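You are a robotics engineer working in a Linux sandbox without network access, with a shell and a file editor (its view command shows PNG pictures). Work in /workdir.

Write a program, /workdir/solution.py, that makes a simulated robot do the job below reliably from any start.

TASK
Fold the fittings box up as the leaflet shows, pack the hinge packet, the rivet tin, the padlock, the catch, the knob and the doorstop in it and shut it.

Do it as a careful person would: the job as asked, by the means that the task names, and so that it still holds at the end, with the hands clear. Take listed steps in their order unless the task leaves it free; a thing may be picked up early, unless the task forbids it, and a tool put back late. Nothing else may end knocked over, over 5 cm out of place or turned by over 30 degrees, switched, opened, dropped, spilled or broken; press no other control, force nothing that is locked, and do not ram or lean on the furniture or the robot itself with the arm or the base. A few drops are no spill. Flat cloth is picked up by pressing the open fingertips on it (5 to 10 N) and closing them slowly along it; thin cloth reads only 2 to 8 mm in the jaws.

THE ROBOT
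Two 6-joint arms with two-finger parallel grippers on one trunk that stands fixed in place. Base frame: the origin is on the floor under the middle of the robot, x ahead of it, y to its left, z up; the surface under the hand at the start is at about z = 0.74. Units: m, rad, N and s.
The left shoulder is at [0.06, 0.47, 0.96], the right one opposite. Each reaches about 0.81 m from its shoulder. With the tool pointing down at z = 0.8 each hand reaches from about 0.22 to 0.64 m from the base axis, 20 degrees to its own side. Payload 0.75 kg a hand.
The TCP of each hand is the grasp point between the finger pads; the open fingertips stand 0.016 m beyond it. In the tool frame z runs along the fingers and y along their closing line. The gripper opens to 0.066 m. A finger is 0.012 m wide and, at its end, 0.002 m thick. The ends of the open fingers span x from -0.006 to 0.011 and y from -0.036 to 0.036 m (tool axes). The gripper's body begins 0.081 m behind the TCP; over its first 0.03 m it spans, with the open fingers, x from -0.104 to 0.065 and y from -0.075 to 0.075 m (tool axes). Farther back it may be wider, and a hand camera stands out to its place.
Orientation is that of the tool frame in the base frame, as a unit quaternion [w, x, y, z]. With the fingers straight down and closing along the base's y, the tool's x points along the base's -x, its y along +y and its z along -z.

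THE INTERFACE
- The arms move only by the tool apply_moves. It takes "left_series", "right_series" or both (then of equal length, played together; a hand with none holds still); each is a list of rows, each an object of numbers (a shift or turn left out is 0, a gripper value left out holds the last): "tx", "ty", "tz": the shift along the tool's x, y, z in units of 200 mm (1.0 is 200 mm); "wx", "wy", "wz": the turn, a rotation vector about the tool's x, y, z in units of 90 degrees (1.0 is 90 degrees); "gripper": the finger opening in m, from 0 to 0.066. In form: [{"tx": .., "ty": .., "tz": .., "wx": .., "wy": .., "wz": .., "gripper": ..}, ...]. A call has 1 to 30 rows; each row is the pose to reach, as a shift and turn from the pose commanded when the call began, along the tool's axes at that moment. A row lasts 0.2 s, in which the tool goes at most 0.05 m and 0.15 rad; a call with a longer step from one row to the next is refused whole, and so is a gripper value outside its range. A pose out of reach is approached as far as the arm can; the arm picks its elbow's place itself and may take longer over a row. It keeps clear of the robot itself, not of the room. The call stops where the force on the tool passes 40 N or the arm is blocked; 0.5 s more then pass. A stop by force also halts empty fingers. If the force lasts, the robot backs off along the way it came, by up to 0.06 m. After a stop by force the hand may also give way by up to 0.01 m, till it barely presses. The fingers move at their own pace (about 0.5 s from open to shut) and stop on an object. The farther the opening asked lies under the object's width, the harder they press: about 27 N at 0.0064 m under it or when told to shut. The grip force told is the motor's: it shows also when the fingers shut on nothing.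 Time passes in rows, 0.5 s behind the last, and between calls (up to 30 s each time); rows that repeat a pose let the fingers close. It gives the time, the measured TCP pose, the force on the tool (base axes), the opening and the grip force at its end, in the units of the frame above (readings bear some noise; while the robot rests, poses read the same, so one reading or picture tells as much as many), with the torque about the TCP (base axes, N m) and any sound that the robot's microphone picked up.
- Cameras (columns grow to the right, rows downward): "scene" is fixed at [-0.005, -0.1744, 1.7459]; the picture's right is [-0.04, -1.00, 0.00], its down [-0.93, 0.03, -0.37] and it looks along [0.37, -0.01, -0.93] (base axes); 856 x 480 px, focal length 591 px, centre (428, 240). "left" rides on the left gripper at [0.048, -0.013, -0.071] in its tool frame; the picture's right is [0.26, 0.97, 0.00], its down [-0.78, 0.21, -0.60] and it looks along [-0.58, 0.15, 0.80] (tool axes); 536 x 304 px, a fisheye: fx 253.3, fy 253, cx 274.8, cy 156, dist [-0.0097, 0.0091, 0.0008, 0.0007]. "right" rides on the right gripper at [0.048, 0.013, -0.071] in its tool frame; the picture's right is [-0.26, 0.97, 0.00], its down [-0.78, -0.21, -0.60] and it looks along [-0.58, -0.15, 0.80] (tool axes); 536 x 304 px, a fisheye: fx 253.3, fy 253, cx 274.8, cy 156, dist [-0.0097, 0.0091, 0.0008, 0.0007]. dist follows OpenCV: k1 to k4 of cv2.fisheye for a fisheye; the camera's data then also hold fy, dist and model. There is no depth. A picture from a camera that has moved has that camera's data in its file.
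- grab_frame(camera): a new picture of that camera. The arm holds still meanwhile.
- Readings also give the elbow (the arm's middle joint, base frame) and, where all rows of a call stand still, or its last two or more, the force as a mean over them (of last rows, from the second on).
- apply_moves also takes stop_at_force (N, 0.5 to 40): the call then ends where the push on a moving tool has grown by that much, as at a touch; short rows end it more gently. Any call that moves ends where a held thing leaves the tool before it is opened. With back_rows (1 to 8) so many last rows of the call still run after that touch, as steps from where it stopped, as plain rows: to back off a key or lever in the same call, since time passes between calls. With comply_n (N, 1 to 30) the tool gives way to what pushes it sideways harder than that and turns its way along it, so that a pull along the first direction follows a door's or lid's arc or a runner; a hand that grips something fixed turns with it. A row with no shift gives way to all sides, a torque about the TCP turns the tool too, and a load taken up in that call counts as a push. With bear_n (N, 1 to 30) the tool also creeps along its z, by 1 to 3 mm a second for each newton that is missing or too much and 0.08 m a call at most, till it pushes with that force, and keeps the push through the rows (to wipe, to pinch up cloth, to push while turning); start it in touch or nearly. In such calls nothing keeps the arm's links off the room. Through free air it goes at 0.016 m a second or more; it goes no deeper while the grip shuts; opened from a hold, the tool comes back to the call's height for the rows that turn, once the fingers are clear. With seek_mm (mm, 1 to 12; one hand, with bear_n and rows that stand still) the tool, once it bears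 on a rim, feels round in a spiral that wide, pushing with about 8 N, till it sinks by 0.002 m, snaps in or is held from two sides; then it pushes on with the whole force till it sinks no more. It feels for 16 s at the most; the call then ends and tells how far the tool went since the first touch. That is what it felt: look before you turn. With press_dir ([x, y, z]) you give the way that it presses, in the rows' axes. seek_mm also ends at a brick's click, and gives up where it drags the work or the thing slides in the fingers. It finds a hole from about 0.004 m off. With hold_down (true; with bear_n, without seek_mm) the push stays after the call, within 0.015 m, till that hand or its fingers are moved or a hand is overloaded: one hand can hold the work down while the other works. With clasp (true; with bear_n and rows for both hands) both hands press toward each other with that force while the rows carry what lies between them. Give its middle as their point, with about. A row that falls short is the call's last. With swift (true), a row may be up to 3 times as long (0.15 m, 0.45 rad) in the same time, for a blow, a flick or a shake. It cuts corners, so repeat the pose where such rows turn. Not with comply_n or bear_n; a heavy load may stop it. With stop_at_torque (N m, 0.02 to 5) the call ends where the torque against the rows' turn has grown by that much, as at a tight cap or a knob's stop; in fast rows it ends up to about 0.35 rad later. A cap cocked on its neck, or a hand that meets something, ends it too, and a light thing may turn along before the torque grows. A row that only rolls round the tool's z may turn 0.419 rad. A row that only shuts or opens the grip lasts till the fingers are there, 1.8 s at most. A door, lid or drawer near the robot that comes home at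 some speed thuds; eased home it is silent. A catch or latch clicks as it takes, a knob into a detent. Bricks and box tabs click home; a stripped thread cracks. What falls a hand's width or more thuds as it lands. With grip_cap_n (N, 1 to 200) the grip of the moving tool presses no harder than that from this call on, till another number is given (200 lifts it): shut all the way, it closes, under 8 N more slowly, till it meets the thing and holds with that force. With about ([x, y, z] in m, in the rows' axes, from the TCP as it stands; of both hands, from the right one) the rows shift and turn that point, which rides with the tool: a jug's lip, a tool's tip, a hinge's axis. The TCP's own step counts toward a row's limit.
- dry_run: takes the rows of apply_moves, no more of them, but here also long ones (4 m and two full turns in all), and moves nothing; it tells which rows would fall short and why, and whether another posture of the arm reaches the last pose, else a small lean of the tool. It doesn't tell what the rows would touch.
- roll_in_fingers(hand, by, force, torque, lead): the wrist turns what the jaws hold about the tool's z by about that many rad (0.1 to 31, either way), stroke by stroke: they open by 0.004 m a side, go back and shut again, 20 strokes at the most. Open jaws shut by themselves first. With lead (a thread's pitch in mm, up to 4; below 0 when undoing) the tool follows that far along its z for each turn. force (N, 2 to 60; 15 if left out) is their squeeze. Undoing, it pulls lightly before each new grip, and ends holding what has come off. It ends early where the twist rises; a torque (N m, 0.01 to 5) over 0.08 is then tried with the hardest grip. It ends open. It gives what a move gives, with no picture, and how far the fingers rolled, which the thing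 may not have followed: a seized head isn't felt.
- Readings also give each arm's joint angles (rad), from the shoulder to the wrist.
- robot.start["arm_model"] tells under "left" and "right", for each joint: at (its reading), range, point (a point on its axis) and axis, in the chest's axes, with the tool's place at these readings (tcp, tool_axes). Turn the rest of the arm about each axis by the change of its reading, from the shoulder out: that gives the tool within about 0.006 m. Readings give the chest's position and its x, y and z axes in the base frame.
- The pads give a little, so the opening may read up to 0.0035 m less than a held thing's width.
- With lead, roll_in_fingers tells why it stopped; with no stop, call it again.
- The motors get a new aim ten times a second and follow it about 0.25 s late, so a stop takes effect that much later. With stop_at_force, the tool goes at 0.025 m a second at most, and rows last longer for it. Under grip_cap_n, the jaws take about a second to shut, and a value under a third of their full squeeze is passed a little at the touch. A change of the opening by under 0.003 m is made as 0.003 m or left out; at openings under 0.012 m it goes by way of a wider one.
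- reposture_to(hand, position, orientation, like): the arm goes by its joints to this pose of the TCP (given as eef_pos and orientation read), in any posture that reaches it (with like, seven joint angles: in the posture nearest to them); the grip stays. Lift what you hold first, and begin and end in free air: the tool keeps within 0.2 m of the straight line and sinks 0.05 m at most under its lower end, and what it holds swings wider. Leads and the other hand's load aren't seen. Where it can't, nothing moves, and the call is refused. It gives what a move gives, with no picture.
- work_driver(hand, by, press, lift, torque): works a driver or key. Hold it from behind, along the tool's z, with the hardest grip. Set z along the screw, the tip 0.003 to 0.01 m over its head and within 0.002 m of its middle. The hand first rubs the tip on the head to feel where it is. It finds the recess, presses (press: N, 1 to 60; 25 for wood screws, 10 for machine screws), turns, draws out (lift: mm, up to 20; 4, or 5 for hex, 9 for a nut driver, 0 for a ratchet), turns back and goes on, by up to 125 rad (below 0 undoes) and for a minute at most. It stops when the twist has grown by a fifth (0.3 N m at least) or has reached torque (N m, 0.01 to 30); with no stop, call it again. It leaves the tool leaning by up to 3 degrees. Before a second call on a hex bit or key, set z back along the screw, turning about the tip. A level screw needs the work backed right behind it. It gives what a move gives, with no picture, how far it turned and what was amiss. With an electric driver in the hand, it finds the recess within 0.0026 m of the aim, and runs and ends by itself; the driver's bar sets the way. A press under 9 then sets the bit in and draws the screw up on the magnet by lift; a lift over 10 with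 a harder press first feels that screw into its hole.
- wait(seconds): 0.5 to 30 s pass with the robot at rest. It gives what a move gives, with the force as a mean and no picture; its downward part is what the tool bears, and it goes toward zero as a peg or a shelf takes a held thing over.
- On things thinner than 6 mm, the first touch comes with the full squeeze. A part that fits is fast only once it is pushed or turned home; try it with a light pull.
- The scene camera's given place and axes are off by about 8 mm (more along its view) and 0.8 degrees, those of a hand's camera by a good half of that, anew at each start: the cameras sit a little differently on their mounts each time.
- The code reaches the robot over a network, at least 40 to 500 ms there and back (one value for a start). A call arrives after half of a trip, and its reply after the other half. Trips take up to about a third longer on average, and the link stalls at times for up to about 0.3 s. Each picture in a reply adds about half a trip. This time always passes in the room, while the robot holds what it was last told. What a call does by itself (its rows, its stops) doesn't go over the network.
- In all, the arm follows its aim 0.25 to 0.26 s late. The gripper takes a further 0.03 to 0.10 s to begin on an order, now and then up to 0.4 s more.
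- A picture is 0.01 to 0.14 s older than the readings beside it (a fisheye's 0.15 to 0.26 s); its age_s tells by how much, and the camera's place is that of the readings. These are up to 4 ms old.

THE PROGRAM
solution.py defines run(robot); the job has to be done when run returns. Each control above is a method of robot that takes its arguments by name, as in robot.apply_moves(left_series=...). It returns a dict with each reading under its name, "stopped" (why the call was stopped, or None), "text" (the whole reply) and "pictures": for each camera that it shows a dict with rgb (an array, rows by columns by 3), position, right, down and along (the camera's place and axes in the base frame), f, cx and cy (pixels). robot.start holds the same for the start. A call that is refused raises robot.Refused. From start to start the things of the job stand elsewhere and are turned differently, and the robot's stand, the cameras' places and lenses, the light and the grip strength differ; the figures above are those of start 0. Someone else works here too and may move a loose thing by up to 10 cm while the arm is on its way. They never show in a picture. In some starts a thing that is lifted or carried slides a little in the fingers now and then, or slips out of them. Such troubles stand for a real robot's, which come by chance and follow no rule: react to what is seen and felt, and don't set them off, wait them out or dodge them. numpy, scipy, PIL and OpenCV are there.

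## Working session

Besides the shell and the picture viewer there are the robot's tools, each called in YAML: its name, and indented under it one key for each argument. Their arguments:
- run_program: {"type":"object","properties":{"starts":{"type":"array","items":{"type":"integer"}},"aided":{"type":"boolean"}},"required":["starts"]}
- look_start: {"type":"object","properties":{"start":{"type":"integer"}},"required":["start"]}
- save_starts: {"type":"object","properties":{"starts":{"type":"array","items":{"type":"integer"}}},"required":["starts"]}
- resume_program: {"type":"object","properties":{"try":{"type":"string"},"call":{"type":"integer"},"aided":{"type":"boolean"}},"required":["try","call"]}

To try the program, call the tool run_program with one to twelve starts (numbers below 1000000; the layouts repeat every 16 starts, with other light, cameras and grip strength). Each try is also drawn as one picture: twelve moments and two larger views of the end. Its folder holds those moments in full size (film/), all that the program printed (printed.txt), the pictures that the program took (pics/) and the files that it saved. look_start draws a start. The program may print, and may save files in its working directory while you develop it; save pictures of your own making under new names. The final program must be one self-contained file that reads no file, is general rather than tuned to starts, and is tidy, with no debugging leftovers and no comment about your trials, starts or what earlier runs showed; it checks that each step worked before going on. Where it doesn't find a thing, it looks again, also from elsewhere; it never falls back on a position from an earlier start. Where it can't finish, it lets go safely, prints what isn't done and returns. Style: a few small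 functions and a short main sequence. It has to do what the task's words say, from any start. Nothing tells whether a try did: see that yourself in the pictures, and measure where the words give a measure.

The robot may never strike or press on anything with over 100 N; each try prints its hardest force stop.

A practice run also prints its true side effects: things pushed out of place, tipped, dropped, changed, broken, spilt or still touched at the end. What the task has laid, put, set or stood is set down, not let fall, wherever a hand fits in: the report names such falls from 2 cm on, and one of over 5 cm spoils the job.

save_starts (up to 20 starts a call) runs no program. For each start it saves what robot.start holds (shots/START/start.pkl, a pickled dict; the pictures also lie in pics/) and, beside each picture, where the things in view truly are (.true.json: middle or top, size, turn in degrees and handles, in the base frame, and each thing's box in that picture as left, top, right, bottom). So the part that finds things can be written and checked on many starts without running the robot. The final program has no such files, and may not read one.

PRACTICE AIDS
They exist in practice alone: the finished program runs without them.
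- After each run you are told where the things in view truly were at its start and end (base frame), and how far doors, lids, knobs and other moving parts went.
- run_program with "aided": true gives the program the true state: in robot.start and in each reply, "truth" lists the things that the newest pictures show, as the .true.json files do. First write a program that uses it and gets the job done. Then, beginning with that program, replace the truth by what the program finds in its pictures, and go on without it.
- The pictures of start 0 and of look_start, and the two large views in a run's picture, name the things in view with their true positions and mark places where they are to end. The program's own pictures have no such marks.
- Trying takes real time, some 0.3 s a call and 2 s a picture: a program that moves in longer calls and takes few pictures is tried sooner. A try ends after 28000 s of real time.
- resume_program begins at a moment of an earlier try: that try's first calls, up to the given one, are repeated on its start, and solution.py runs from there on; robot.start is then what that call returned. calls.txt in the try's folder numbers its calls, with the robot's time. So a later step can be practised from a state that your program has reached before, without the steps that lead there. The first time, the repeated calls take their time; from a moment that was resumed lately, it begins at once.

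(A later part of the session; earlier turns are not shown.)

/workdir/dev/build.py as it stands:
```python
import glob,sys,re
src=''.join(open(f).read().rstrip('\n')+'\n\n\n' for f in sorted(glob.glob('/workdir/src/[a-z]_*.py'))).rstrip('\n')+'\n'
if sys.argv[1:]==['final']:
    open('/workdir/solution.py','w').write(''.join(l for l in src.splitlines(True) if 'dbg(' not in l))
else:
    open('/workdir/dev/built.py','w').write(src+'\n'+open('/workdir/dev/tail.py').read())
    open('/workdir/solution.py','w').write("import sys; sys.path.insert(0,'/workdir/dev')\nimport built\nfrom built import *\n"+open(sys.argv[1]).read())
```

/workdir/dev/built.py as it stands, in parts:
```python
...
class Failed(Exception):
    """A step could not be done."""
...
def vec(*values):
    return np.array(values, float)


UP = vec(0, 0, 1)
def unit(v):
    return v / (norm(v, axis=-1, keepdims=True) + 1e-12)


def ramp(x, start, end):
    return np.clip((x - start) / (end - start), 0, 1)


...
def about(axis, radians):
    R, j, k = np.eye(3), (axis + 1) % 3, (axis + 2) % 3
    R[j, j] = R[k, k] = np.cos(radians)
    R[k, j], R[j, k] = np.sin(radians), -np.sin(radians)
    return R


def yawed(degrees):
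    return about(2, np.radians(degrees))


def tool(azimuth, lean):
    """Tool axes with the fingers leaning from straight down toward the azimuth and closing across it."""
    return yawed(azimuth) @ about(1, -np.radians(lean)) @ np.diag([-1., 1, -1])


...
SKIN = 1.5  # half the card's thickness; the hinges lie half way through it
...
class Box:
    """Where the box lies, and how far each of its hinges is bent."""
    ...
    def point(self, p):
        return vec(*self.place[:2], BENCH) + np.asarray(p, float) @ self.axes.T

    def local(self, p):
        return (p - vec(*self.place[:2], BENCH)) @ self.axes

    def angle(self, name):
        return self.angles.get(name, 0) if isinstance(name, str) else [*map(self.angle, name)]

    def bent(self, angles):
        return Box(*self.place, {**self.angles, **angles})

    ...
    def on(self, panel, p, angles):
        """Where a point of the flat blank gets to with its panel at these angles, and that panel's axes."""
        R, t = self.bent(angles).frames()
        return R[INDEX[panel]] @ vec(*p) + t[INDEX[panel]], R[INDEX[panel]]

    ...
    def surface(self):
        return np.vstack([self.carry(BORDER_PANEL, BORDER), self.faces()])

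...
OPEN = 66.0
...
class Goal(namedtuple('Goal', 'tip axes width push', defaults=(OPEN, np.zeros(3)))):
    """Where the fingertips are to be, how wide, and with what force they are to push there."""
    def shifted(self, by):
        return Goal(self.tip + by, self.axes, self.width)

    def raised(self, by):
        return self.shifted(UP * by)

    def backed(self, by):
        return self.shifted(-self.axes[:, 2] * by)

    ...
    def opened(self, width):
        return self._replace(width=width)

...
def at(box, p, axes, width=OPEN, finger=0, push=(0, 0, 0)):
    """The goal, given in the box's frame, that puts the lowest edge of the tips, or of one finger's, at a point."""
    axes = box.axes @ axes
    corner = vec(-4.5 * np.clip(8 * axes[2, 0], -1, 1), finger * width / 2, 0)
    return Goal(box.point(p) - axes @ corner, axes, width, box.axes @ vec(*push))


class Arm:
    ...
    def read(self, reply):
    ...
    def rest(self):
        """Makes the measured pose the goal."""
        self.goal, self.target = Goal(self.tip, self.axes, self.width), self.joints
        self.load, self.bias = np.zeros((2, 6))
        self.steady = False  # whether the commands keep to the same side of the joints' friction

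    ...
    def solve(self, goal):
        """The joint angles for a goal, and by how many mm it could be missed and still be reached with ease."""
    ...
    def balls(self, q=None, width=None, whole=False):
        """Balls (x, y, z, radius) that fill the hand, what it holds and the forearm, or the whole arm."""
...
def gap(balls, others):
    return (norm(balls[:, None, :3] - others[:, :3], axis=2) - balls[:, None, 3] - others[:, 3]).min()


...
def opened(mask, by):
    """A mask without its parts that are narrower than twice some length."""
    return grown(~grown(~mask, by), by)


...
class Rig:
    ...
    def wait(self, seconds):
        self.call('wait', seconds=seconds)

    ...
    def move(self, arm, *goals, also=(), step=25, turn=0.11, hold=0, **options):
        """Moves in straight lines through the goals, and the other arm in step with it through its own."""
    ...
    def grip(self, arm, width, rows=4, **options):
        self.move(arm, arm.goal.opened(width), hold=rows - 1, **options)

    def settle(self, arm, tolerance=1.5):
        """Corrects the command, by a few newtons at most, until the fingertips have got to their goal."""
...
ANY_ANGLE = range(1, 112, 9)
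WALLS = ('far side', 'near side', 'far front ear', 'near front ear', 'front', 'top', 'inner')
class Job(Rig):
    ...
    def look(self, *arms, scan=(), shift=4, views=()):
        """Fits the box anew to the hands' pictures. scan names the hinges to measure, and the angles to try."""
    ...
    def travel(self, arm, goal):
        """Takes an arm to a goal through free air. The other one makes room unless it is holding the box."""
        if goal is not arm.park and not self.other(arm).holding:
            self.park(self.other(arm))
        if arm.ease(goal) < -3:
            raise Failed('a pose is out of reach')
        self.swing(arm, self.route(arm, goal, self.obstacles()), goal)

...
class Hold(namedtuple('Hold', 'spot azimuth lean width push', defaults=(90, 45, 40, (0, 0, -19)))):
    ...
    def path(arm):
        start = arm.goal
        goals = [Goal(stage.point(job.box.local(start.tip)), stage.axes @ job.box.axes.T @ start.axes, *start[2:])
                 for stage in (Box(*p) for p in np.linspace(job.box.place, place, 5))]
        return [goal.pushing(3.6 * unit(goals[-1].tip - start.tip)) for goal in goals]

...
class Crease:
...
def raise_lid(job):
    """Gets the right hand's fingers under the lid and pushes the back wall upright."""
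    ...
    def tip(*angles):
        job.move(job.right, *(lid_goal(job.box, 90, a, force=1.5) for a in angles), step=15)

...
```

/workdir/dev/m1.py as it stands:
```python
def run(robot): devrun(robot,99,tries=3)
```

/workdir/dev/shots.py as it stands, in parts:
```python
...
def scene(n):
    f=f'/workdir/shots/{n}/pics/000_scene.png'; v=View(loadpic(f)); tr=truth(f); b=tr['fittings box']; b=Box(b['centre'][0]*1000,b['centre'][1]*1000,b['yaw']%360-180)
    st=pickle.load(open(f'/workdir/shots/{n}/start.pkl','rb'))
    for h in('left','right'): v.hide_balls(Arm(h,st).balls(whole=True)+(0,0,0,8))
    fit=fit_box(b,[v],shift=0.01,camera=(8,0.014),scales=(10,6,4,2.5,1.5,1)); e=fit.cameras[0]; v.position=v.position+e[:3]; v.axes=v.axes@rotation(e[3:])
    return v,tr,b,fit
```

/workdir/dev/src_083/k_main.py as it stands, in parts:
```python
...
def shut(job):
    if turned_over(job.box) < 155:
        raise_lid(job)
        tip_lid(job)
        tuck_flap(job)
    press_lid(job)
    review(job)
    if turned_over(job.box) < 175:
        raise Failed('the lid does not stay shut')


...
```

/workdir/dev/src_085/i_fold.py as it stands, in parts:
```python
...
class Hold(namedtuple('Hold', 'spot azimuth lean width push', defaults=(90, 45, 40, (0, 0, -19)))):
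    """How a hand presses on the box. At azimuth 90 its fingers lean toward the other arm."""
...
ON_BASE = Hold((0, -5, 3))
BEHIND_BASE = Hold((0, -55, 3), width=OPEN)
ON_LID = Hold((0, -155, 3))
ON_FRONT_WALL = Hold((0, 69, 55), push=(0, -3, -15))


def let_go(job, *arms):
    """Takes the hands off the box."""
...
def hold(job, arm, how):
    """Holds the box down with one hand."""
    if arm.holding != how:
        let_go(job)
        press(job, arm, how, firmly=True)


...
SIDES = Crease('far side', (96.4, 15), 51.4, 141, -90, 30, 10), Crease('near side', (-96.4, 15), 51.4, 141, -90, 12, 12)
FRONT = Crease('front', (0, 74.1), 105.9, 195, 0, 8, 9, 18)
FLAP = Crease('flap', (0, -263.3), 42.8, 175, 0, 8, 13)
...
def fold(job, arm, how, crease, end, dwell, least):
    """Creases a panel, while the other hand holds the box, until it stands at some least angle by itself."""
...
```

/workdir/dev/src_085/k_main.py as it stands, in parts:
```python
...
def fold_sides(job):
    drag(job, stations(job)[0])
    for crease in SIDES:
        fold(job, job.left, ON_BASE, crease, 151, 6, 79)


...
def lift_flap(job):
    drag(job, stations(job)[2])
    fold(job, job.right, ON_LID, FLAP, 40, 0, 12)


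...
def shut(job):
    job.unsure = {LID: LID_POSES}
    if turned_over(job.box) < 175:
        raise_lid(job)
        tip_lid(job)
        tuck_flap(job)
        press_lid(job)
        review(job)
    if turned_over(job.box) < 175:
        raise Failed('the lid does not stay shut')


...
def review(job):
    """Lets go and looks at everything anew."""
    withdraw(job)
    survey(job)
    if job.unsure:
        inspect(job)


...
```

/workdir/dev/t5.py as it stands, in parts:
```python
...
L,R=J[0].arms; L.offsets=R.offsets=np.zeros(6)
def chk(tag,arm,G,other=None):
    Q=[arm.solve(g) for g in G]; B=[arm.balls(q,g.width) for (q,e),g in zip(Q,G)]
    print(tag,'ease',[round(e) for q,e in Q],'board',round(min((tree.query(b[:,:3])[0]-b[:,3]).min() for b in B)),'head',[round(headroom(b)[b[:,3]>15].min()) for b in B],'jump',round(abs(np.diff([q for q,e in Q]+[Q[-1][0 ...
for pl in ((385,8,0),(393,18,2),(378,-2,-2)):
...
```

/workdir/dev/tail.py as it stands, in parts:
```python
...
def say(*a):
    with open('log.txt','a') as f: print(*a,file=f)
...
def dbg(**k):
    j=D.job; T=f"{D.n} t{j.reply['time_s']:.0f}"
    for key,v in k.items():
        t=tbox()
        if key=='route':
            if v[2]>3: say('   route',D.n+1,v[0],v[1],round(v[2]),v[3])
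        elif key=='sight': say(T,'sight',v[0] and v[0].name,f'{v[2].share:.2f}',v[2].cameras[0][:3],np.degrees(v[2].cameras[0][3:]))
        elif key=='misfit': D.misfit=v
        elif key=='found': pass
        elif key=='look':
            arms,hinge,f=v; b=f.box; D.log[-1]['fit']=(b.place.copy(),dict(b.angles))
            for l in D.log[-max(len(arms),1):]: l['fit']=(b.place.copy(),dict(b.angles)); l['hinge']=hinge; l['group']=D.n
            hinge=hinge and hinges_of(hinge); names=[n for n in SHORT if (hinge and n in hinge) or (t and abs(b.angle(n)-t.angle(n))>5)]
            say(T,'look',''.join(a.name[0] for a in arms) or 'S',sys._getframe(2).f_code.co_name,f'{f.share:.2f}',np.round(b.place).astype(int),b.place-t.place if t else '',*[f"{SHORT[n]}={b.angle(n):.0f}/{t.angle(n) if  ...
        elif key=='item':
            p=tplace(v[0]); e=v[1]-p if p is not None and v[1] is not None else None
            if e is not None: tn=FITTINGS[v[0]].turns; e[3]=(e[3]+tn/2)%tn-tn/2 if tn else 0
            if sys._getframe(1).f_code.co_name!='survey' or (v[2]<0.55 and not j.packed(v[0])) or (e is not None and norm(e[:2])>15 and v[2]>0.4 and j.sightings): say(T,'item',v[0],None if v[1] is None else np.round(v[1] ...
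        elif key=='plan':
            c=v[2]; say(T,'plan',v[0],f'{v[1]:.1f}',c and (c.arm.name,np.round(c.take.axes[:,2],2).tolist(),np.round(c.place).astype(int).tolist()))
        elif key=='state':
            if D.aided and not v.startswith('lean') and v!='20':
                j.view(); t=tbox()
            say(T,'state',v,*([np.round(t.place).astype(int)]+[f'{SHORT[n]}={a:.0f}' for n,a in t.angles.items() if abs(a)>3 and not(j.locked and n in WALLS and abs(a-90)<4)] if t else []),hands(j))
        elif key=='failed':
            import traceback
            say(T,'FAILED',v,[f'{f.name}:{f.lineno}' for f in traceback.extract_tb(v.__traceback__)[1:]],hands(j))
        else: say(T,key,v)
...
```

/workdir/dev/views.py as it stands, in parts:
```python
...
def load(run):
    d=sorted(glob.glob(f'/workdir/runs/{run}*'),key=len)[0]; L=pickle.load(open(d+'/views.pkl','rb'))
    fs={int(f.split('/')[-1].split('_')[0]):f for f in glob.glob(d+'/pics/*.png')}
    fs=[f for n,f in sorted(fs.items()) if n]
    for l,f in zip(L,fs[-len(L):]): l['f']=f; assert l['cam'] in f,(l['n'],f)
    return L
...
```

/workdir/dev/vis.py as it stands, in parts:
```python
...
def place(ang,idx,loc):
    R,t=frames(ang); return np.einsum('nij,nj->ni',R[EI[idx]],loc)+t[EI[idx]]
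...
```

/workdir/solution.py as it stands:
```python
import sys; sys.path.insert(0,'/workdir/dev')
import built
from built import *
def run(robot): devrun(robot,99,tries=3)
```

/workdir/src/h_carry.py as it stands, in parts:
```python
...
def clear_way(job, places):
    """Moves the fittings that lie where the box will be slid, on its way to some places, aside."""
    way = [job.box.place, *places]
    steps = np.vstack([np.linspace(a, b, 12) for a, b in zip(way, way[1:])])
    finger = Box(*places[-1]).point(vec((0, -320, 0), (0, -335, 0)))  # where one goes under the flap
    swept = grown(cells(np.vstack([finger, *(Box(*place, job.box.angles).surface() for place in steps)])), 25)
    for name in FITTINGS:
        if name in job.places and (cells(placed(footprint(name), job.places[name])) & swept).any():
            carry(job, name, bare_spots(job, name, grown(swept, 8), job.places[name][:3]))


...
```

```bash
cd /workdir; cat > src/j_lid.py <<'E'
# ---------------------------------------------------------------- the lid

LID = 'back', 'lid', 'flap'
LID_POSES = [*product((32, 41, 50), range(1, 60, 9), [62]), *((87, a, 175 - a) for a in (74, 81, 88, 95))]


def slope(box):
    """How steep the line from the back wall's foot to the lid's end is."""
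    return box.angle('back') + 0.73 * box.angle('lid')


def turned_over(box):
    """How far the lid has turned from lying flat on the bench: 180 when the box is shut."""
    return box.angle('back') + box.angle('lid')


def flap_goal(box, angles, width=0, reach=20, off=0, pull=0):
    """One finger behind the flap at some reach from its hinge, pointing along it as well as the bench allows."""
    p, _ = box.on('flap', (0, -263.3 - reach, -SKIN - off), dict(zip(LID, angles)))
    p += pull * unit(p + (0, 74, 0))
    return at(box, vec(*p[:2], max(p[2], 3)), FLAP.axes(min(90 - sum(angles), 45)), width, FLAP.finger)


def take_flap(job):
    """Gets a finger under the flap, lifts it clear of the bench and pinches it. Gives the lid's angles."""
    arm, now = job.right, job.box.angle(LID)
    hold(job, job.left, ON_FRONT_WALL)
    job.travel(arm, flap_goal(job.box, now, 40, 53, 15).raised(25))
    job.move(arm, flap_goal(job.box, now, 40, 53, 15).raised(5))
    job.settle(arm, 2)
    job.look(*job.arms, scan={'back': (), 'flap': ()})
    now = job.box.angle(LID)
    job.move(arm, *(flap_goal(job.box, now, 40, reach, 15) for reach in (50, 32)), step=6)
    dbg(state='scooped')
    lifted = max(now[0], 25), *now[1:]
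    job.move(arm, flap_goal(job.box, np.mean([now, lifted], 0), 36, 24), flap_goal(job.box, lifted, 14, 20, 4), step=12)
    job.move(arm, flap_goal(job.box, lifted), hold=3)
    dbg(state='pinched')
    return lifted


def swing_flap(job, bent, rest):
    """Takes the lid by its flap, bends its three hinges to some angles for a while, and lets go at others."""
    start = take_flap(job)
    job.move(job.right, *(flap_goal(job.box, a, pull=5) for a in np.linspace(start, bent, 9)[1:]), step=20)
    job.wait(4)
    dbg(state='bent')
    job.right.bias = np.zeros(6)
    job.move(job.right, *(flap_goal(job.box, a) for a in np.linspace(bent, rest, 6)), step=20)
    job.move(job.right, *(flap_goal(job.box, rest, 36, reach, 16) for reach in (20, 20, 20, 75)))
    job.box.angles['lid'] = 0
    job.look(*job.arms, scan={'back': range(3, 58, 9), 'flap': (start[2], rest[2])})


def wing_goal(box, name, bearing, radius, roll, width, back, pull=0):
    """The fingers at a wing's end, pointing along its hinge: at some bearing and radius from that, and rolled."""
    side = 1 if 'far' in name else -1
    p, _ = box.on(name, (side * (92.3 + radius), -225 - pull, 0), {name: bearing, 'back': back, 'lid': 0})
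    return Goal(box.point(p), box.axes @ about(0, np.radians(35)) @ tool(0, 0) @ yawed(-side * roll), width)


def measure_wing(job, name, bearing, *angles):
    """Looks along a wing's hinge from beyond the lid's end."""
    job.travel(job.right, wing_goal(job.box, name, bearing, 26, bearing, 50, slope(job.box)).backed(55))
    job.look(*job.arms, scan={'back': (), name: angles})


def turn_wing(job, name):
    """Pinches a wing and turns it up about its hinge, keeping the lid taut."""
    def goal(angle, width=0, back=52, pull=5):
        return wing_goal(job.box, name, angle, 26, angle, width, back, pull)

    arm = job.right
    measure_wing(job, name, job.box.angle(name))
    start, back = job.box.angle(name), slope(job.box)
    job.move(arm, goal(start, 50, back, 0).backed(45))
    job.settle(arm, 2)
    job.move(arm, goal(start, 50, back, 0), goal(start, 14, pull=0), step=15)
    job.grip(arm, 0)
    dbg(state='pinched')
    job.move(arm, *map(goal, np.linspace(start, 130, 9)), turn=0.14)
    job.wait(3)
    dbg(state='bent')
    arm.bias = np.zeros(6)
    job.move(arm, *map(goal, (110, 90, 70)), turn=0.14)
    job.move(arm, goal(70, 30), goal(70, 30), goal(70, 40, back), goal(70, 40, back).backed(50))
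    measure_wing(job, name, 70, start, 50, 60, 70, 80)


def squeeze_wing(job, name):
    """Comes up under the lid beside a raised wing, and squeezes the two flat together."""
    def goal(angle, loose=0, back=52):
        half = (180 - angle) / 2
        radius, width = 30 * np.cos(np.radians(half)) - 6, 60 * np.sin(np.radians(half)) + 2
        return wing_goal(job.box, name, 180 - half, radius - loose, -half, min(width + loose, OPEN), back)

    arm, start, low = job.right, max(job.box.angle(name), 66), min(slope(job.box), 40) - 10
    outward = job.box.axes[:, 0] * (40 if 'far' in name else -40)
    job.travel(arm, goal(start, 14, low).shifted(outward))
    job.move(arm, goal(start, 14, low), goal(start, 14))
    job.settle(arm, 2)
    job.move(arm, *map(goal, np.linspace(start, 158, 9)), step=8)
    dbg(state='squeezed')
    job.move(arm, goal(172).opened(0), hold=10)
    dbg(state='bent')
    arm.bias = np.zeros(6)
    job.move(arm, *map(goal, (150, 125, 100)), goal(85, 14), goal(85, 14, low), goal(85, 14, low).shifted(outward))
    measure_wing(job, name, 70, start, 85, 92, 99)


def fold_wing(job, name):
    """Creases a wing of the raised lid until it points inward enough to pass the side wall."""
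    job.unsure = {name: ANY_ANGLE}
    for _ in range(4):
        if job.box.angle(name) < 86:
            hold(job, job.left, INSIDE_BACK)
            (turn_wing if job.box.angle(name) < 50 else squeeze_wing)(job, name)
    if job.box.angle(name) < 86:
        raise Failed(f'the {name} does not stay in')


def lid_goal(box, back, lid, reach, off=0, force=0):
    """The right hand's fingertips on the lid's outer face, at some reach from its hinge."""
    p, panel = box.on('lid', (0, -125 - reach, -SKIN - off), {'back': back, 'lid': lid})
    axes = tool(90, np.interp(reach, (12, 80), (50, 68)))
    p -= 4.5 * axes[:, 0] * np.clip(8 * axes[:, 0] @ panel[:, 2], -1, 1)
    return Goal(box.point(p), box.axes @ axes, 40, box.axes @ panel[:, 2] * force)


def hinge_goal(box, lid, flap, off=0, force=0):
    """The fingers astride the flap's hinge, with one tip on the lid and one on the flap."""
    angles = dict(zip(LID, (90, lid, flap)))
    upper, _ = box.on('lid', (0, -263.3 + 24, -SKIN - off), angles)
    lower, axes = box.on('flap', (0, -263.3 - 26, -SKIN - off), angles)
    tilt = np.degrees(np.arctan2(upper[2] - lower[2], lower[1] - upper[1]))
    return at(box, (upper + lower) / 2, FRONT.axes(tilt), norm(lower - upper), push=force * (axes[:, 2] - 0.3 * UP))


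def tip_lid(job):
    """Pushes the back wall upright and tips the lid over the box. The right hand stays on it."""
    def push(*poses):
        job.move(job.right, *(lid_goal(job.box, *pose, reach, force=1.5) for pose in poses), step=18)

    back, lid, flap = job.box.angle(LID)
    reach = np.interp(lid, (30, 45, 55), (80, 30, 12))  # a creased lid gives way sooner than the back wall
    hold(job, job.left, UNDER_FLAP)
    job.travel(job.right, lid_goal(job.box, back, lid, reach, 15).backed(reach))
    job.move(job.right, lid_goal(job.box, back, lid, reach, 15), step=15)
    push(*np.linspace((back, lid), (90, lid + 8), 8), *np.linspace((90, lid + 8), (90, max(46, lid + 8)), 5))
    dbg(state='raised')
    job.right.holding = True
    let_go(job, job.left)
    job.move(job.left, job.left.goal.shifted(job.box.axes @ (0, 70, 30)))
    push((90, 54), (90, 60))
    job.settle(job.right, 2)
    job.box.angles.update(back=90, lid=60)
    job.travel(job.left, hinge_goal(job.box, 60, flap, 10).raised(35))
    job.look(*job.arms, scan={'lid': (52, 60, 68), 'flap': (50, 65)})
    if abs(job.box.angle('lid') - 61) > 11:
        raise Failed('the lid has not tipped over')


def tuck_flap(job):
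    """Backs the box with one hand, while the other bends the flap in and guides it down behind the front wall."""
    def behind(v, z=39, force=0):
        return at(job.box, (0, v, z), tool(90, 45), push=(0, force, 0))

    def guide(*poses):
        before = right.tip
        job.move(left, *(hinge_goal(job.box, *pose, force=1.5 + 3.5 * ramp(pose[1], 60, 100)) for pose in poses),
                 also=[right.goal._replace(push=job.box.axes[:, 1] * 4)], step=7, hold=2)
        shift = job.box.axes[:, 1] * ((right.tip - before) @ job.box.axes[:, 1])
        job.box.place[:2] += shift[:2]
        miss = (left.tip - left.goal.tip - shift) @ job.box.axes
        dbg(state=f'{poses[-1]}', miss=miss)
        if max(miss[1:]) > 9:
            raise Failed('the flap does not go in')

    (left, right), (_, lid, flap) = job.arms, job.box.angle(LID)
    job.move(left, hinge_goal(job.box, lid, flap, 8))
    job.settle(left, 2)
    job.move(left, hinge_goal(job.box, lid + 3, flap + 4, force=1.5), step=5)
    dbg(state='touched')
    job.move(right, right.goal.backed(25), behind(-110, 70), behind(-95))
    job.move(right, behind(-82, force=2), step=5)
    job.settle(right, 2)
    dbg(state='backed')
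    guide(*np.linspace((lid + 3, flap + 4), (63, 100), 4)[1:])
    guide((63, 110), (63, 119))
    guide((70, 119), (78, 116))


def press_lid(job):
    """Lets go of the tucked flap with one finger while the other, which lies on the lid, presses that home."""
    def goal(v, z, tilt, width, force):
        return at(job.box, (0, v, z), FRONT.axes(tilt), width, -FRONT.finger, (0, 0, -force))

    job.move(job.left, goal(37, 77, 30, 36, 1), goal(37, 75, 20, 50, 1), goal(38, 74, 20, OPEN, 1), step=5)
    dbg(state='freed')
    dbg(peek=0)
    job.move(job.left, goal(40, 54, 20, OPEN, 3), step=5)
    dbg(state='down')
    if job.left.tip[2] > job.left.goal.tip[2] + 12:
        raise Failed('the flap has not gone in')
    job.move(job.left, goal(40, 54, 20, OPEN, 12))
    job.wait(6)
    dbg(state='home')
    job.move(job.left, goal(40, 110, 20, OPEN, 0), step=10)
    job.box.angles.update(zip(LID, (88, 94, 85)))
E
python3 - <<'E'
import re
def sub(f,a,b):
    s=open(f).read(); assert s.count(a)==1,(f,a,s.count(a)); open(f,'w').write(s.replace(a,b))
sub('src/i_fold.py',"ON_FRONT_WALL = Hold((0, 69, 55), push=(0, -3, -15))\n","ON_FRONT_WALL = Hold((0, 69, 55), push=(0, -3, -15))\nUNDER_FLAP = ON_FRONT_WALL._replace(lean=58)\nINSIDE_BACK = BEHIND_BASE._replace(lean=22)\n")
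sub('src/k_main.py',"""    for crease in SIDES:
        fold(job, job.left, ON_BASE, crease, 151, 6, 79)""","""    for crease, end in zip(SIDES, (162, 154)):
        fold(job, job.left, ON_BASE, crease, end, 6, 79)""")
sub('src/k_main.py',"FLAP, 40, 0, 12)","FLAP, 62, 1, 28)")
sub('src/k_main.py',"        raise_lid(job)\n","")
sub('src/h_carry.py',"vec((0, -320, 0), (0, -335, 0))","vec(*product((-20, 0, 20), (-320, -335), [0]))")
sub('dev/tail.py',"        elif key=='found': pass\n","""        elif key=='found': pass
        elif key=='miss': say('     miss',v)
        elif key=='peek':
            b=j.box; j.box=b.bent({'back':88,'lid':79})
            try: j.look(j.left,scan={'lid':(),'flap':(60,80,98)})
            except Failed: pass
            j.box=b
""")
E
python3 dev/build.py dev/m1.py; cat > dev/t7.py <<'E'
exec(open('/workdir/dev/t5.py').read().split('for pl in')[0])
for pl in ((385,8,0),(395,18,4),(372,-4,-5)):
    box=Box(*pl); print(pl)
    g=INSIDE_BACK.goal(box,L); chk('hold',L,[g.raised(35),g]); hb=L.balls(L.solve(g)[0],66)
    card=cKDTree(Box(*pl,{**dict.fromkeys(WALLS,90),'back':55,'far back ear':88,'near back ear':88}).surface())
    print('  card',np.round(card.query(hb[:,:3])[0]-hb[:,3]))
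    for name in ('near wing','far wing'):
        def goal(angle, width=0, back=52, pull=5): return wing_goal(box, name, angle, 26, angle, width, back, pull)
        chk('turn',R,[goal(0,50,40,0).backed(55),goal(0,50,40,0)]+[goal(a) for a in np.linspace(0,130,6)]+[goal(70,50,40,0).backed(55)],hb)
        def goal(angle, loose=0, back=52):
            half = (180 - angle) / 2
            radius, width = 30 * np.cos(np.radians(half)) - 6, 60 * np.sin(np.radians(half)) + 2
            return wing_goal(box, name, 180 - half, radius - loose, -half, min(width + loose, OPEN), back)
        o=box.axes[:,0]*(40 if 'far' in name else -40)
        chk('sq',R,[goal(66,14,25).shifted(o),goal(66,14,25),goal(66,14)]+[goal(a) for a in (66,100,130,172)]+[goal(85,14,25).shifted(o)],hb)
    g=UNDER_FLAP.goal(box,L); chk('hold2',L,[g.raised(35),g,g.raised(25).shifted((0,70,30))]); hb=L.balls(L.solve(g)[0],40)
    for back,lid,reach in((34,0,80),(42,3,80),(50,45,30),(52,55,12)):
        G=[lid_goal(box,back,lid,reach,15).backed(reach),lid_goal(box,back,lid,reach,15)]+[lid_goal(box,*p,reach) for p in ((65,lid+4),(90,lid+8),(90,max(46,lid+8)))]
        chk('raise',R,G,hb)
        g=lid_goal(box,90,60,reach); rb=R.balls(R.solve(g)[0],40); chk('  tip',R,[g,g.backed(25),at(box,(0,-110,70),tool(90,45)),at(box,(0,-82,39),tool(90,45))])
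        chk('  astride',L,[hinge_goal(box,60,62,10).raised(35)]+[hinge_goal(box,*p) for p in((52,55,8),(60,62,8),(63,66),(55,58))],rb)
    rb=R.balls(R.solve(at(box,(0,-82,39),tool(90,45)))[0],66)
    G=[hinge_goal(box,*p) for p in((55,58),(63,66),(63,100),(63,119),(70,119),(78,116))]
    chk('tuck',L,G,rb); print([(np.round(box.local(g.tip)).tolist(),round(g.width),round(np.degrees(np.arcsin(-g.axes[1,2])))) for g in G])
E
python3 dev/t7.py
```

```text
(385, 8, 0)
hold ease [54, 54] board 122 head [78, 43] jump 0.06 gap False
  card [  3.   8.   9.  15.   3.   8.   9.  15.  45.  59.  59.  45.  34.  63.  29.  81. 106. 122. 142. 171. 207.]
turn ease [158, 113, 121, 124, 128, 134, 139, 143, 171] board 235 head [76, 39, 60, 68, 70, 82, 82, 68, 79] jump 1.06 gap 63
sq ease [100, 116, 129, 134, 139, 142, 143, 101] board 201 head [9, 49, 70, 83, 84, 87, 90, 17] jump 1.29 gap 56
turn ease [127, 125, 114, 111, 114, 122, 134, 147, 135] board 37 head [152, 107, 147, 155, 164, 170, 169, 163, 186] jump 1.01 gap 57
sq ease [122, 160, 139, 141, 146, 151, 158, 123] board 25 head [76, 76, 132, 141, 141, 141, 142, 77] jump 0.61 gap 63
hold2 ease [192, 169, 201] board 155 head [82, 47, 102] jump 0.22 gap False
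raise ease [97, 82, 149, 177, 166] board 132 head [56, 26, 87, 97, 83] jump 0.23 gap 90
  tip ease [153, 164, 151, 138] board 125 head [67, 77, 85, 54] jump 0.56 gap False
  astride ease [75, 38, 84, 104, 58] board 182 head [164, 153, 145, 138, 147] jump 0.36 gap -10
raise ease [115, 100, 151, 177, 166] board 138 head [76, 46, 88, 96, 83] jump 0.22 gap 90
  tip ease [153, 164, 151, 138] board 125 head [67, 77, 85, 54] jump 0.56 gap False
  astride ease [75, 38, 84, 104, 58] board 182 head [164, 153, 145, 138, 147] jump 0.36 gap -10
raise ease [196, 187, 180, 165, 165] board 130 head [80, 62, 66, 70, 70] jump 0.1 gap 107
  tip ease [164, 172, 151, 138] board 125 head [67, 81, 85, 54] jump 0.27 gap False
  astride ease [75, 38, 84, 104, 58] board 182 head [164, 153, 145, 138, 147] jump 0.36 gap 6
raise ease [175, 171, 161, 151, 151] board 127 head [65, 58, 59, 66, 66] jump 0.1 gap 119
  tip ease [151, 159, 151, 138] board 125 head [66, 82, 85, 54] jump 0.14 gap False
  astride ease [75, 38, 84, 104, 58] board 182 head [164, 153, 145, 138, 147] jump 0.36 gap 12
tuck ease [58, 104, 133, 92, 86, 110] board 149 head [147, 138, 121, 111, 89, 65] jump 0.51 gap 34
[([4.0, 41.0, 122.0], 45, -5), ([4.0, 49.0, 103.0], 44, 7), ([4.0, 43.0, 99.0], 34, 25), ([4.0, 39.0, 98.0], 28, 36), ([4.0, 43.0, 84.0], 28, 43), ([3.0, 47.0, 67.0], 29, 49)]
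(395, 18, 4)
hold ease [57, 57] board 112 head [78, 43] jump 0.06 gap False
  card [  3.   8.   9.  15.   3.   8.   9.  15.  45.  59.  59.  45.  34.  63.  29.  81. 106. 122. 142. 172. 209.]
turn ease [183, 139, 148, 150, 155, 160, 165, 168, 195] board 209 head [93, 59, 76, 91, 88, 97, 109, 92, 100] jump 1.09 gap 63
sq ease [123, 139, 155, 160, 164, 167, 168, 125] board 178 head [35, 75, 89, 102, 107, 109, 111, 45] jump 1.21 gap 56
turn ease [90, 89, 79, 77, 81, 90, 102, 115, 99] board 4 head [152, 107, 147, 155, 164, 170, 169, 163, 186] jump 1.02 gap 57
sq ease [84, 123, 105, 107, 112, 118, 124, 85] board 2 head [76, 76, 132, 141, 141, 141, 142, 77] jump 0.65 gap 63
hold2 ease [182, 159, 193] board 157 head [82, 47, 102] jump 0.22 gap False
raise ease [129, 116, 177, 180, 152] board 105 head [56, 26, 87, 97, 83] jump 0.2 gap 90
  tip ease [136, 152, 174, 157] board 111 head [67, 77, 85, 54] jump 0.54 gap False
  astride ease [77, 39, 87, 108, 60] board 179 head [170, 160, 151, 140, 153] jump 0.37 gap -10
raise ease [145, 132, 180, 178, 152] board 110 head [76, 46, 88, 96, 83] jump 0.2 gap 90
  tip ease [136, 152, 174, 157] board 111 head [67, 77, 85, 54] jump 0.54 gap False
  astride ease [77, 39, 87, 108, 60] board 179 head [170, 160, 151, 140, 153] jump 0.37 gap -10
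raise ease [196, 177, 170, 159, 159] board 109 head [80, 62, 66, 70, 70] jump 0.09 gap 107
  tip ease [156, 174, 174, 157] board 111 head [67, 81, 85, 54] jump 0.25 gap False
  astride ease [77, 39, 87, 108, 60] board 179 head [170, 160, 151, 140, 153] jump 0.37 gap 6
raise ease [182, 173, 166, 161, 161] board 107 head [65, 58, 59, 66, 66] jump 0.09 gap 119
  tip ease [161, 176, 174, 157] board 111 head [66, 82, 85, 54] jump 0.13 gap False
  astride ease [77, 39, 87, 108, 60] board 179 head [170, 160, 151, 140, 153] jump 0.37 gap 12
tuck ease [60, 108, 125, 80, 73, 100] board 150 head [153, 140, 121, 111, 89, 65] jump 0.58 gap 34
[([4.0, 41.0, 122.0], 45, -5), ([4.0, 49.0, 103.0], 44, 7), ([4.0, 43.0, 99.0], 34, 25), ([4.0, 39.0, 98.0], 28, 35), ([4.0, 43.0, 84.0], 28, 42), ([3.0, 47.0, 67.0], 29, 48)]
(372, -4, -5)
hold ease [51, 51] board 135 head [78, 43] jump 0.06 gap False
  card [  3.   8.   9.  15.   3.   8.   9.  15.  45.  59.  59.  45.  34.  63.  29.  81. 106. 122. 141. 169. 203.]
turn ease [124, 78, 86, 89, 94, 100, 106, 110, 139] board 266 head [45, 25, 47, 46, 55, 65, 53, 44, 60] jump 1.01 gap 63
sq ease [72, 89, 95, 101, 106, 109, 111, 73] board 231 head [-22, 17, 44, 55, 58, 62, 67, -21] jump 1.44 gap 56
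turn ease [174, 170, 158, 154, 156, 163, 175, 188, 179] board 78 head [152, 107, 147, 155, 164, 170, 169, 163, 186] jump 1.0 gap 57
sq ease [170, 172, 182, 183, 187, 185, 181, 170] board 54 head [76, 76, 132, 141, 141, 141, 142, 77] jump 0.55 gap 63
hold2 ease [189, 161, 210] board 153 head [82, 47, 102] jump 0.22 gap False
raise ease [54, 37, 112, 133, 112] board 165 head [56, 26, 87, 97, 83] jump 0.28 gap 90
  tip ease [101, 110, 125, 115] board 144 head [67, 77, 85, 54] jump 0.56 gap False
  astride ease [71, 36, 80, 100, 56] board 187 head [158, 144, 137, 132, 138] jump 0.35 gap -10
raise ease [76, 57, 115, 131, 112] board 169 head [76, 46, 88, 96, 83] jump 0.27 gap 90
  tip ease [101, 110, 125, 115] board 144 head [67, 77, 85, 54] jump 0.56 gap False
  astride ease [71, 36, 80, 100, 56] board 187 head [158, 144, 137, 132, 138] jump 0.35 gap -10
raise ease [158, 146, 163, 146, 146] board 158 head [80, 62, 66, 70, 70] jump 0.11 gap 107
  tip ease [146, 152, 125, 115] board 144 head [67, 81, 85, 54] jump 0.28 gap False
  astride ease [71, 36, 80, 100, 56] board 187 head [158, 144, 137, 132, 138] jump 0.35 gap 6
raise ease [157, 154, 142, 129, 129] board 153 head [65, 58, 59, 66, 66] jump 0.11 gap 119
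  tip ease [129, 136, 125, 115] board 144 head [66, 82, 85, 54] jump 0.15 gap False
  astride ease [71, 36, 80, 100, 56] board 187 head [158, 144, 137, 132, 138] jump 0.35 gap 12
tuck ease [56, 100, 143, 108, 103, 123] board 148 head [138, 132, 121, 111, 89, 65] jump 0.44 gap 34
[([4.0, 41.0, 122.0], 45, -4), ([4.0, 49.0, 103.0], 44, 8), ([4.0, 43.0, 99.0], 34, 26), ([4.0, 39.0, 98.0], 28, 36), ([4.0, 43.0, 84.0], 28, 43), ([3.0, 47.0, 67.0], 29, 50)]
```

```bash
cd /workdir; python3 - <<'E'
def sub(f,a,b):
    s=open(f).read(); assert s.count(a)==1,(f,a,s.count(a)); open(f,'w').write(s.replace(a,b))
f='src/j_lid.py'
sub(f,"""    outward = job.box.axes[:, 0] * (40 if 'far' in name else -40)
    job.travel(arm, goal(start, 14, low).shifted(outward))
    job.move(arm, goal(start, 14, low), goal(start, 14))
""","""    beside = goal(start, 14, low).backed(70).shifted(job.box.axes[:, 0] * (25 if 'far' in name else -25))
    job.travel(arm, beside)
    job.move(arm, goal(start, 14, low), goal(start, 14))
""")
sub(f,"goal(85, 14), goal(85, 14, low), goal(85, 14, low).shifted(outward))","goal(85, 14), goal(85, 14, low), beside)")
sub(f,"tilt = np.degrees(np.arctan2(upper[2] - lower[2], lower[1] - upper[1]))","tilt = max(np.degrees(np.arctan2(upper[2] - lower[2], lower[1] - upper[1])), 6)")
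sub(f,"push((90, 54), (90, 60))","push((90, 54), (90, 62))")
sub(f,"job.box.angles.update(back=90, lid=60)","job.box.angles.update(back=90, lid=62)")
sub(f,"hinge_goal(job.box, 60, flap, 10)","hinge_goal(job.box, 62, flap, 10)")
sub(f,"(52, 60, 68)","(54, 62, 70)")
sub(f,"job.box.angle('lid') - 61","job.box.angle('lid') - 62")
sub(f,"(lid + 3, flap + 4), (63, 100)","(lid + 3, flap + 4), (64, 100)")
sub(f,"guide((63, 110), (63, 119))","guide((64, 110), (64, 119))")
f='dev/t7.py'
s=open(f).read()
s=s.replace("(40 if 'far' in name else -40)","(25 if 'far' in name else -25)").replace("goal(66,14,25).shifted(o)","goal(66,14,25).backed(70).shifted(o)").replace("+[goal(85,14,25).shifted(o)]","+[goal(85,14,25)]").replace("lid_goal(box,90,60,reach)","lid_goal(box,90,62,reach)").replace("hinge_goal(box,60,62,10)","hinge_goal(box,62,62,10)").replace("(60,62,8),(63,66)","(62,62,8),(65,66)")
open(f,'w').write(s)
f='dev/t5.py'
s=open(f).read().replace("round(min(gap(b,other) for b in B))","[round(gap(b,other)) for b in B]"); open(f,'w').write(s)
E
python3 dev/build.py dev/m1.py; python3 dev/t7.py | grep "^sq\|astride\|^(" | cut -c1-200
```

```text
(385, 8, 0)
sq ease [156, 116, 129, 134, 139, 142, 143, 118] board 201 head [53, 49, 70, 83, 84, 87, 90, 57] jump 1.21 gap [151, 84, 77, 64, 65, 56, 59, 84]
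sq ease [141, 160, 139, 141, 146, 151, 158, 161] board 59 head [133, 76, 132, 141, 141, 141, 142, 77] jump 0.54 gap [164, 104, 84, 71, 71, 63, 64, 103]
  astride ease [89, 83, 98, 112, 90] board 180 head [162, 153, 143, 134, 146] jump 0.15 gap [38, 23, 24, 25, 23]
  astride ease [89, 83, 98, 112, 90] board 180 head [162, 153, 143, 134, 146] jump 0.15 gap [38, 23, 24, 25, 23]
  astride ease [89, 83, 98, 112, 90] board 180 head [162, 153, 143, 134, 146] jump 0.15 gap [52, 40, 44, 50, 39]
  astride ease [89, 83, 98, 112, 90] board 180 head [162, 153, 143, 134, 146] jump 0.15 gap [57, 44, 49, 55, 45]
(395, 18, 4)
sq ease [180, 139, 155, 160, 164, 167, 168, 141] board 178 head [74, 75, 89, 102, 107, 109, 111, 80] jump 1.14 gap [151, 84, 77, 64, 65, 56, 59, 84]
sq ease [102, 123, 105, 107, 112, 118, 124, 124] board 36 head [133, 76, 132, 141, 141, 141, 142, 77] jump 0.58 gap [164, 104, 84, 71, 71, 63, 64, 103]
  astride ease [92, 86, 101, 116, 93] board 177 head [167, 159, 148, 134, 152] jump 0.16 gap [38, 23, 24, 25, 23]
  astride ease [92, 86, 101, 116, 93] board 177 head [167, 159, 148, 134, 152] jump 0.16 gap [38, 23, 24, 25, 23]
  astride ease [92, 86, 101, 116, 93] board 177 head [167, 159, 148, 134, 152] jump 0.16 gap [52, 40, 44, 50, 39]
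  astride ease [92, 86, 101, 116, 93] board 177 head [167, 159, 148, 134, 152] jump 0.16 gap [57, 44, 49, 55, 45]
(372, -4, -5)
sq ease [123, 89, 95, 101, 106, 109, 111, 90] board 231 head [27, 17, 44, 55, 58, 62, 67, 19] jump 1.35 gap [151, 84, 77, 64, 65, 56, 59, 84]
sq ease [190, 172, 182, 183, 187, 185, 181, 172] board 87 head [133, 76, 132, 141, 141, 141, 142, 77] jump 0.48 gap [164, 104, 84, 71, 71, 63, 64, 103]
  astride ease [85, 80, 94, 108, 87] board 185 head [155, 146, 136, 130, 139] jump 0.15 gap [38, 23, 24, 25, 23]
  astride ease [85, 80, 94, 108, 87] board 185 head [155, 146, 136, 130, 139] jump 0.15 gap [38, 23, 24, 25, 23]
  astride ease [85, 80, 94, 108, 87] board 185 head [155, 146, 136, 130, 139] jump 0.15 gap [52, 40, 44, 50, 39]
  astride ease [85, 80, 94, 108, 87] board 185 head [155, 146, 136, 130, 139] jump 0.15 gap [57, 44, 49, 55, 45]
```

```bash
cd /workdir; python3 - <<'E'
def sub(f,a,b):
    s=open(f).read(); assert s.count(a)==1,(f,a,s.count(a)); open(f,'w').write(s.replace(a,b))
f='src/j_lid.py'
sub(f,"""    guide((70, 119), (78, 116))
""","""    guide((70, 119), (78, 116))
    job.move(left, *(top_goal(job.box, *pose) for pose in ((77, 30, 36), (75, 20, 50), (74, 20, OPEN))), step=5)
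    dbg(state='freed')
    dbg(peek=0)
""")
s=open(f).read(); s=s[:s.index('def press_lid')]+'''def press_lid(job):
    """Presses the lid home, once its flap is behind the front wall."""
    job.move(job.left, top_goal(job.box, 54, force=3), step=5)
    dbg(state='down')
    if job.left.tip[2] > job.left.goal.tip[2] + 12:
        raise Failed('the flap has not gone in')
    job.move(job.left, top_goal(job.box, 54, force=12))
    job.wait(6)
    dbg(state='home')
    job.move(job.left, top_goal(job.box, 110, force=0), step=10)
    job.box.angles.update(zip(LID, (88, 94, 85)))
'''
open(f,'w').write(s)
sub(f,"def tip_lid(job):",'''def top_goal(box, z, tilt=20, width=OPEN, force=1):
    """One fingertip pressing down on the front of the lid, with the other one before the box."""
    return at(box, (0, 38, z), FRONT.axes(tilt), width, -FRONT.finger, (0, 0, -force))


def tip_lid(job):''')
sub('src/k_main.py',"""    if turned_over(job.box) < 175:
        tip_lid(job)
        tuck_flap(job)
        press_lid(job)
        review(job)
""","""    if turned_over(job.box) < 155:
        tip_lid(job)
        tuck_flap(job)
    else:
        job.travel(job.left, top_goal(job.box, 110, force=0))
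    press_lid(job)
    review(job)
""")
E
cut -c1-200 runs/085_start50/log.txt | head -40; ls runs/085_start50/pics | head -40
```

```text
==== step 0 call 0 t0 cpu0 22:35 finding the box
5 t12 item padlock [ 540 -415  740  161] 0.33 [  9.5 -11.2   0.  -15. ]
5 t12 item rivet tin [ 335 -362  740    0] 0.43 [ 7.  -8.5  0.   0. ]
5 t12 item doorstop [ 392 -482  740    0] 0.18 [ -79.5 -736.5    0.     0. ]
5 t12 item catch [ 643 -172  740   45] 0.42 [ 107.  -380.5    0.    52. ]
5 t12 look S calibrate 0.68 [438 -11  -9] [ 4.  -5.2  0.2]
6 t12 sight None 0.68 [ 3.1 -2.8 -4.6] [-0.1  0.   0.1]
8 t18 sight left 0.61 [5.1 0.8 4.8] [-0.7 -1.  -1.9]
10 t22 sight left 0.58 [-4.9 -1.6 -0.3] [-0.1 -0.8 -0.5]
12 t28 sight left 0.63 [ 0.3  1.  -1.2] [-0.1 -0.1 -0. ]
14 t35 sight left 0.55 [1.2 2.5 1. ] [0.3 0.1 0.1]
18 t47 sight right 0.60 [-3.3 -3.1 -0.7] [-0.3 -1.1  0.5]
20 t52 sight right 0.57 [ 2.7 -1.3  0.6] [-0.2 -0.8 -0.1]
22 t58 sight right 0.62 [ 1.9 -1.9 -1.3] [ 0.1 -0.  -0.1]
25 t69 sight right 0.61 [ 2.1 -5.3  1.4] [ 0.1 -0.3  0.2]
30 t82 item padlock [ 532 -406  740  184] 0.30 [ 0.5 -2.7  0.   8. ]
30 t82 item rivet tin [ 335 -368  740    0] 0.43 [  7. -14.   0.   0.]
30 t82 item doorstop [ 409 -470  740    0] 0.19 [ -63. -724.    0.    0.]
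30 t82 item catch [ 645 -257  740  135] 0.49 [ 109. -466.    0.  -38.]
30 t82 look S calibrate 0.68 [434  -9  -9] [ 0.  -3.2  0.1]
==== step 1 call 30 t82 cpu7 22:36 making room
30 t82 plan knob -88.0 ('left', [0.0, 0.0, -1.0], [598, -285, 740, 0])
30 t82 FAILED the knob is out of reach ['make_room:1791', 'clear_way:1244', 'carry:1204', 'approach:1165'] 
33 t86 item padlock [ 532 -406  740  184] 0.31 [ 0.5 -2.7  0.   8. ]
33 t86 item rivet tin [ 348 -380  740    0] 0.52 [ 20.  -25.5   0.    0. ]
33 t86 item doorstop [ 439 -472  740    0] 0.15 [ -33. -726.    0.    0.]
33 t86 item catch [ 634 -244  740   86] 0.39 [  98.5 -452.5    0.   -87. ]
33 t86 look S review 0.68 [434  -9  -9] [ 0.  -3.2  0.1]
33 t86 plan knob -88.0 ('left', [0.0, 0.0, -1.0], [600, -270, 740, 0])
33 t86 FAILED the knob is out of reach ['make_room:1791', 'clear_way:1244', 'carry:1204', 'approach:1165'] 
36 t90 item padlock [ 536 -410  740  183] 0.32 [ 4.5 -6.7  0.   7. ]
36 t90 item rivet tin [ 348 -380  740    0] 0.52 [ 20. -26.   0.   0.]
36 t90 item doorstop [ 433 -474  740    0] 0.16 [ -39. -728.    0.    0.]
36 t90 item catch [ 645 -257  740  135] 0.48 [ 109. -466.    0.  -38.]
36 t90 look S review 0.68 [434  -9  -9] [-0.  -3.3  0.1]
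36 t90 plan knob -88.0 ('left', [0.0, 0.0, -1.0], [605, -212, 740, 0])
36 t90 FAILED the knob is out of reach ['make_room:1791', 'clear_way:1244', 'carry:1204', 'approach:1165'] 
000_left.json
000_left.png
000_right.json
000_right.png
000_scene.json
000_scene.png
007_scene.json
007_scene.png
008_scene.json
008_scene.png
010_left.json
010_left.png
013_left.json
013_left.png
016_left.json
016_left.png
019_left.json
019_left.png
024_right.json
024_right.png
027_right.json
027_right.png
030_right.json
030_right.png
034_right.json
034_right.png
041_scene.json
041_scene.png
044_scene.json
044_scene.png
047_scene.json
047_scene.png
```

```bash
cd /workdir; cat runs/085_start50/pics/041_scene.json | head -c 600; echo; python3 - <<'E'
import cv2,numpy as np,glob,json
a=cv2.imread('runs/085_start50/pics/041_scene.png'); b=cv2.imread('runs/085_start61/pics/'+sorted(__import__('os').listdir('runs/085_start61/pics'))[7])
cv2.imwrite('tmp/a.png',np.hstack([a,b]))
for f in sorted(glob.glob('shots/2*/pics/*scene.json')+glob.glob('runs/08[2-5]*/pics/000_scene.json')):
    j=json.load(open(f))
    if j['along'][2]>-0.88: print(f,np.round(j['position'],2),np.round(j['along'],2),round(j['f']))
E
```

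```text
{"position": [-0.4819, 0.5864, 1.5011], "right": [-0.65, -0.76, 0.0], "down": [-0.3862, 0.3303, -0.8613], "along": [0.6545, -0.5598, -0.5082], "f": 659.4, "cx": 428.0, "cy": 240.0, "age_s": 0.079}
runs/082_start37/pics/000_scene.json [0.04 0.8  1.67] [ 0.26 -0.59 -0.76] 459
runs/082_start45/pics/000_scene.json [ 0.08 -0.69  1.87] [ 0.23  0.56 -0.79] 659
runs/083_start1000/pics/000_scene.json [-0.08 -0.44  1.62] [ 0.39  0.41 -0.83] 533
runs/083_start1004/pics/000_scene.json [ 0.09 -0.78  1.68] [ 0.24  0.5  -0.83] 468
runs/085_start1000/pics/000_scene.json [-0.08 -0.44  1.62] [ 0.39  0.41 -0.83] 533
runs/085_start1004/pics/000_scene.json [ 0.09 -0.78  1.68] [ 0.24  0.5  -0.83] 468
runs/085_start50/pics/000_scene.json [-0.48  0.59  1.5 ] [ 0.65 -0.56 -0.51] 659
runs/085_start61/pics/000_scene.json [ 0.2  -0.61  1.5 ] [ 0.21  0.67 -0.71] 517
runs/085_start62/pics/000_scene.json [-0.06  0.68  1.92] [ 0.33 -0.41 -0.85] 659
runs/085_start63/pics/000_scene.json [-0.14 -0.91  2.16] [ 0.36  0.54 -0.76] 659
shots/209/pics/000_scene.json [ 0.15 -0.7   1.4 ] [ 0.32  0.71 -0.63] 543
shots/225/pics/000_scene.json [-0.14  0.83  2.24] [ 0.32 -0.46 -0.83] 659
shots/227/pics/000_scene.json [ 0.15 -0.49  1.64] [ 0.24  0.5  -0.84] 563
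```

View /workdir/tmp/a.png

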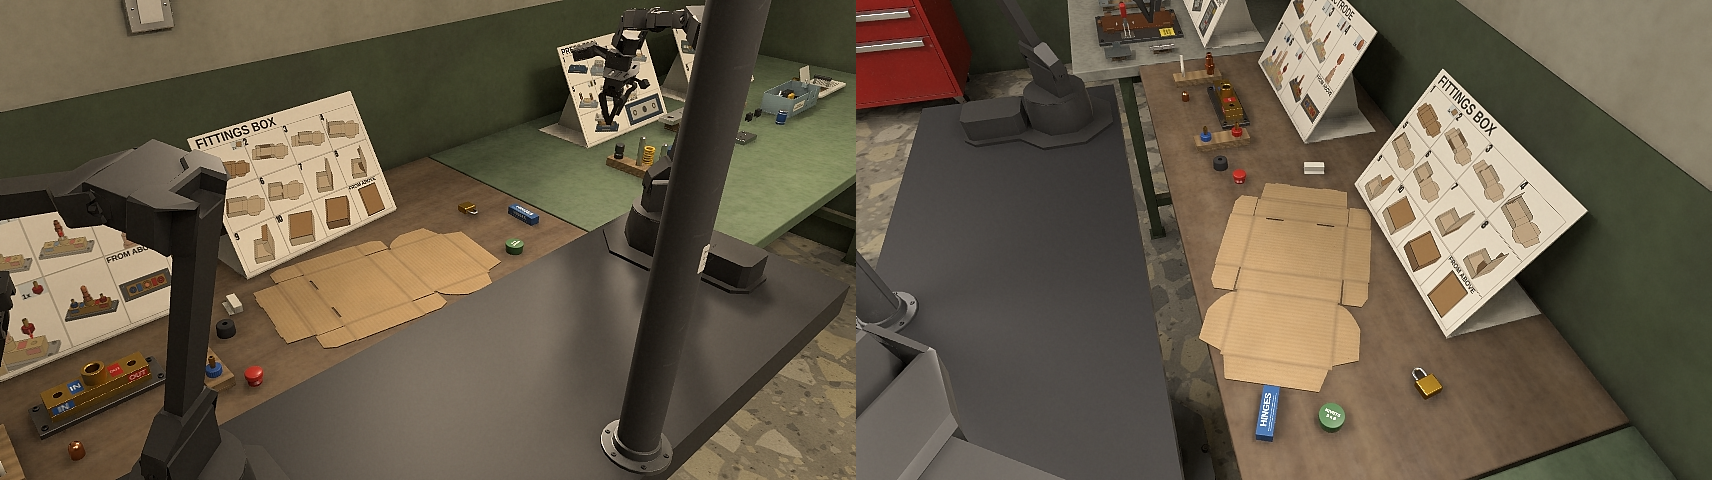

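```bash
cd /workdir; python3 dev/build.py dev/m1.py && python3 -c "
import sys; sys.path.insert(0,'dev'); import built" && python3 -m pyflakes dev/built.py 2>/dev/null | head; cp -r src dev/src_086
```

```text
(no output)
```

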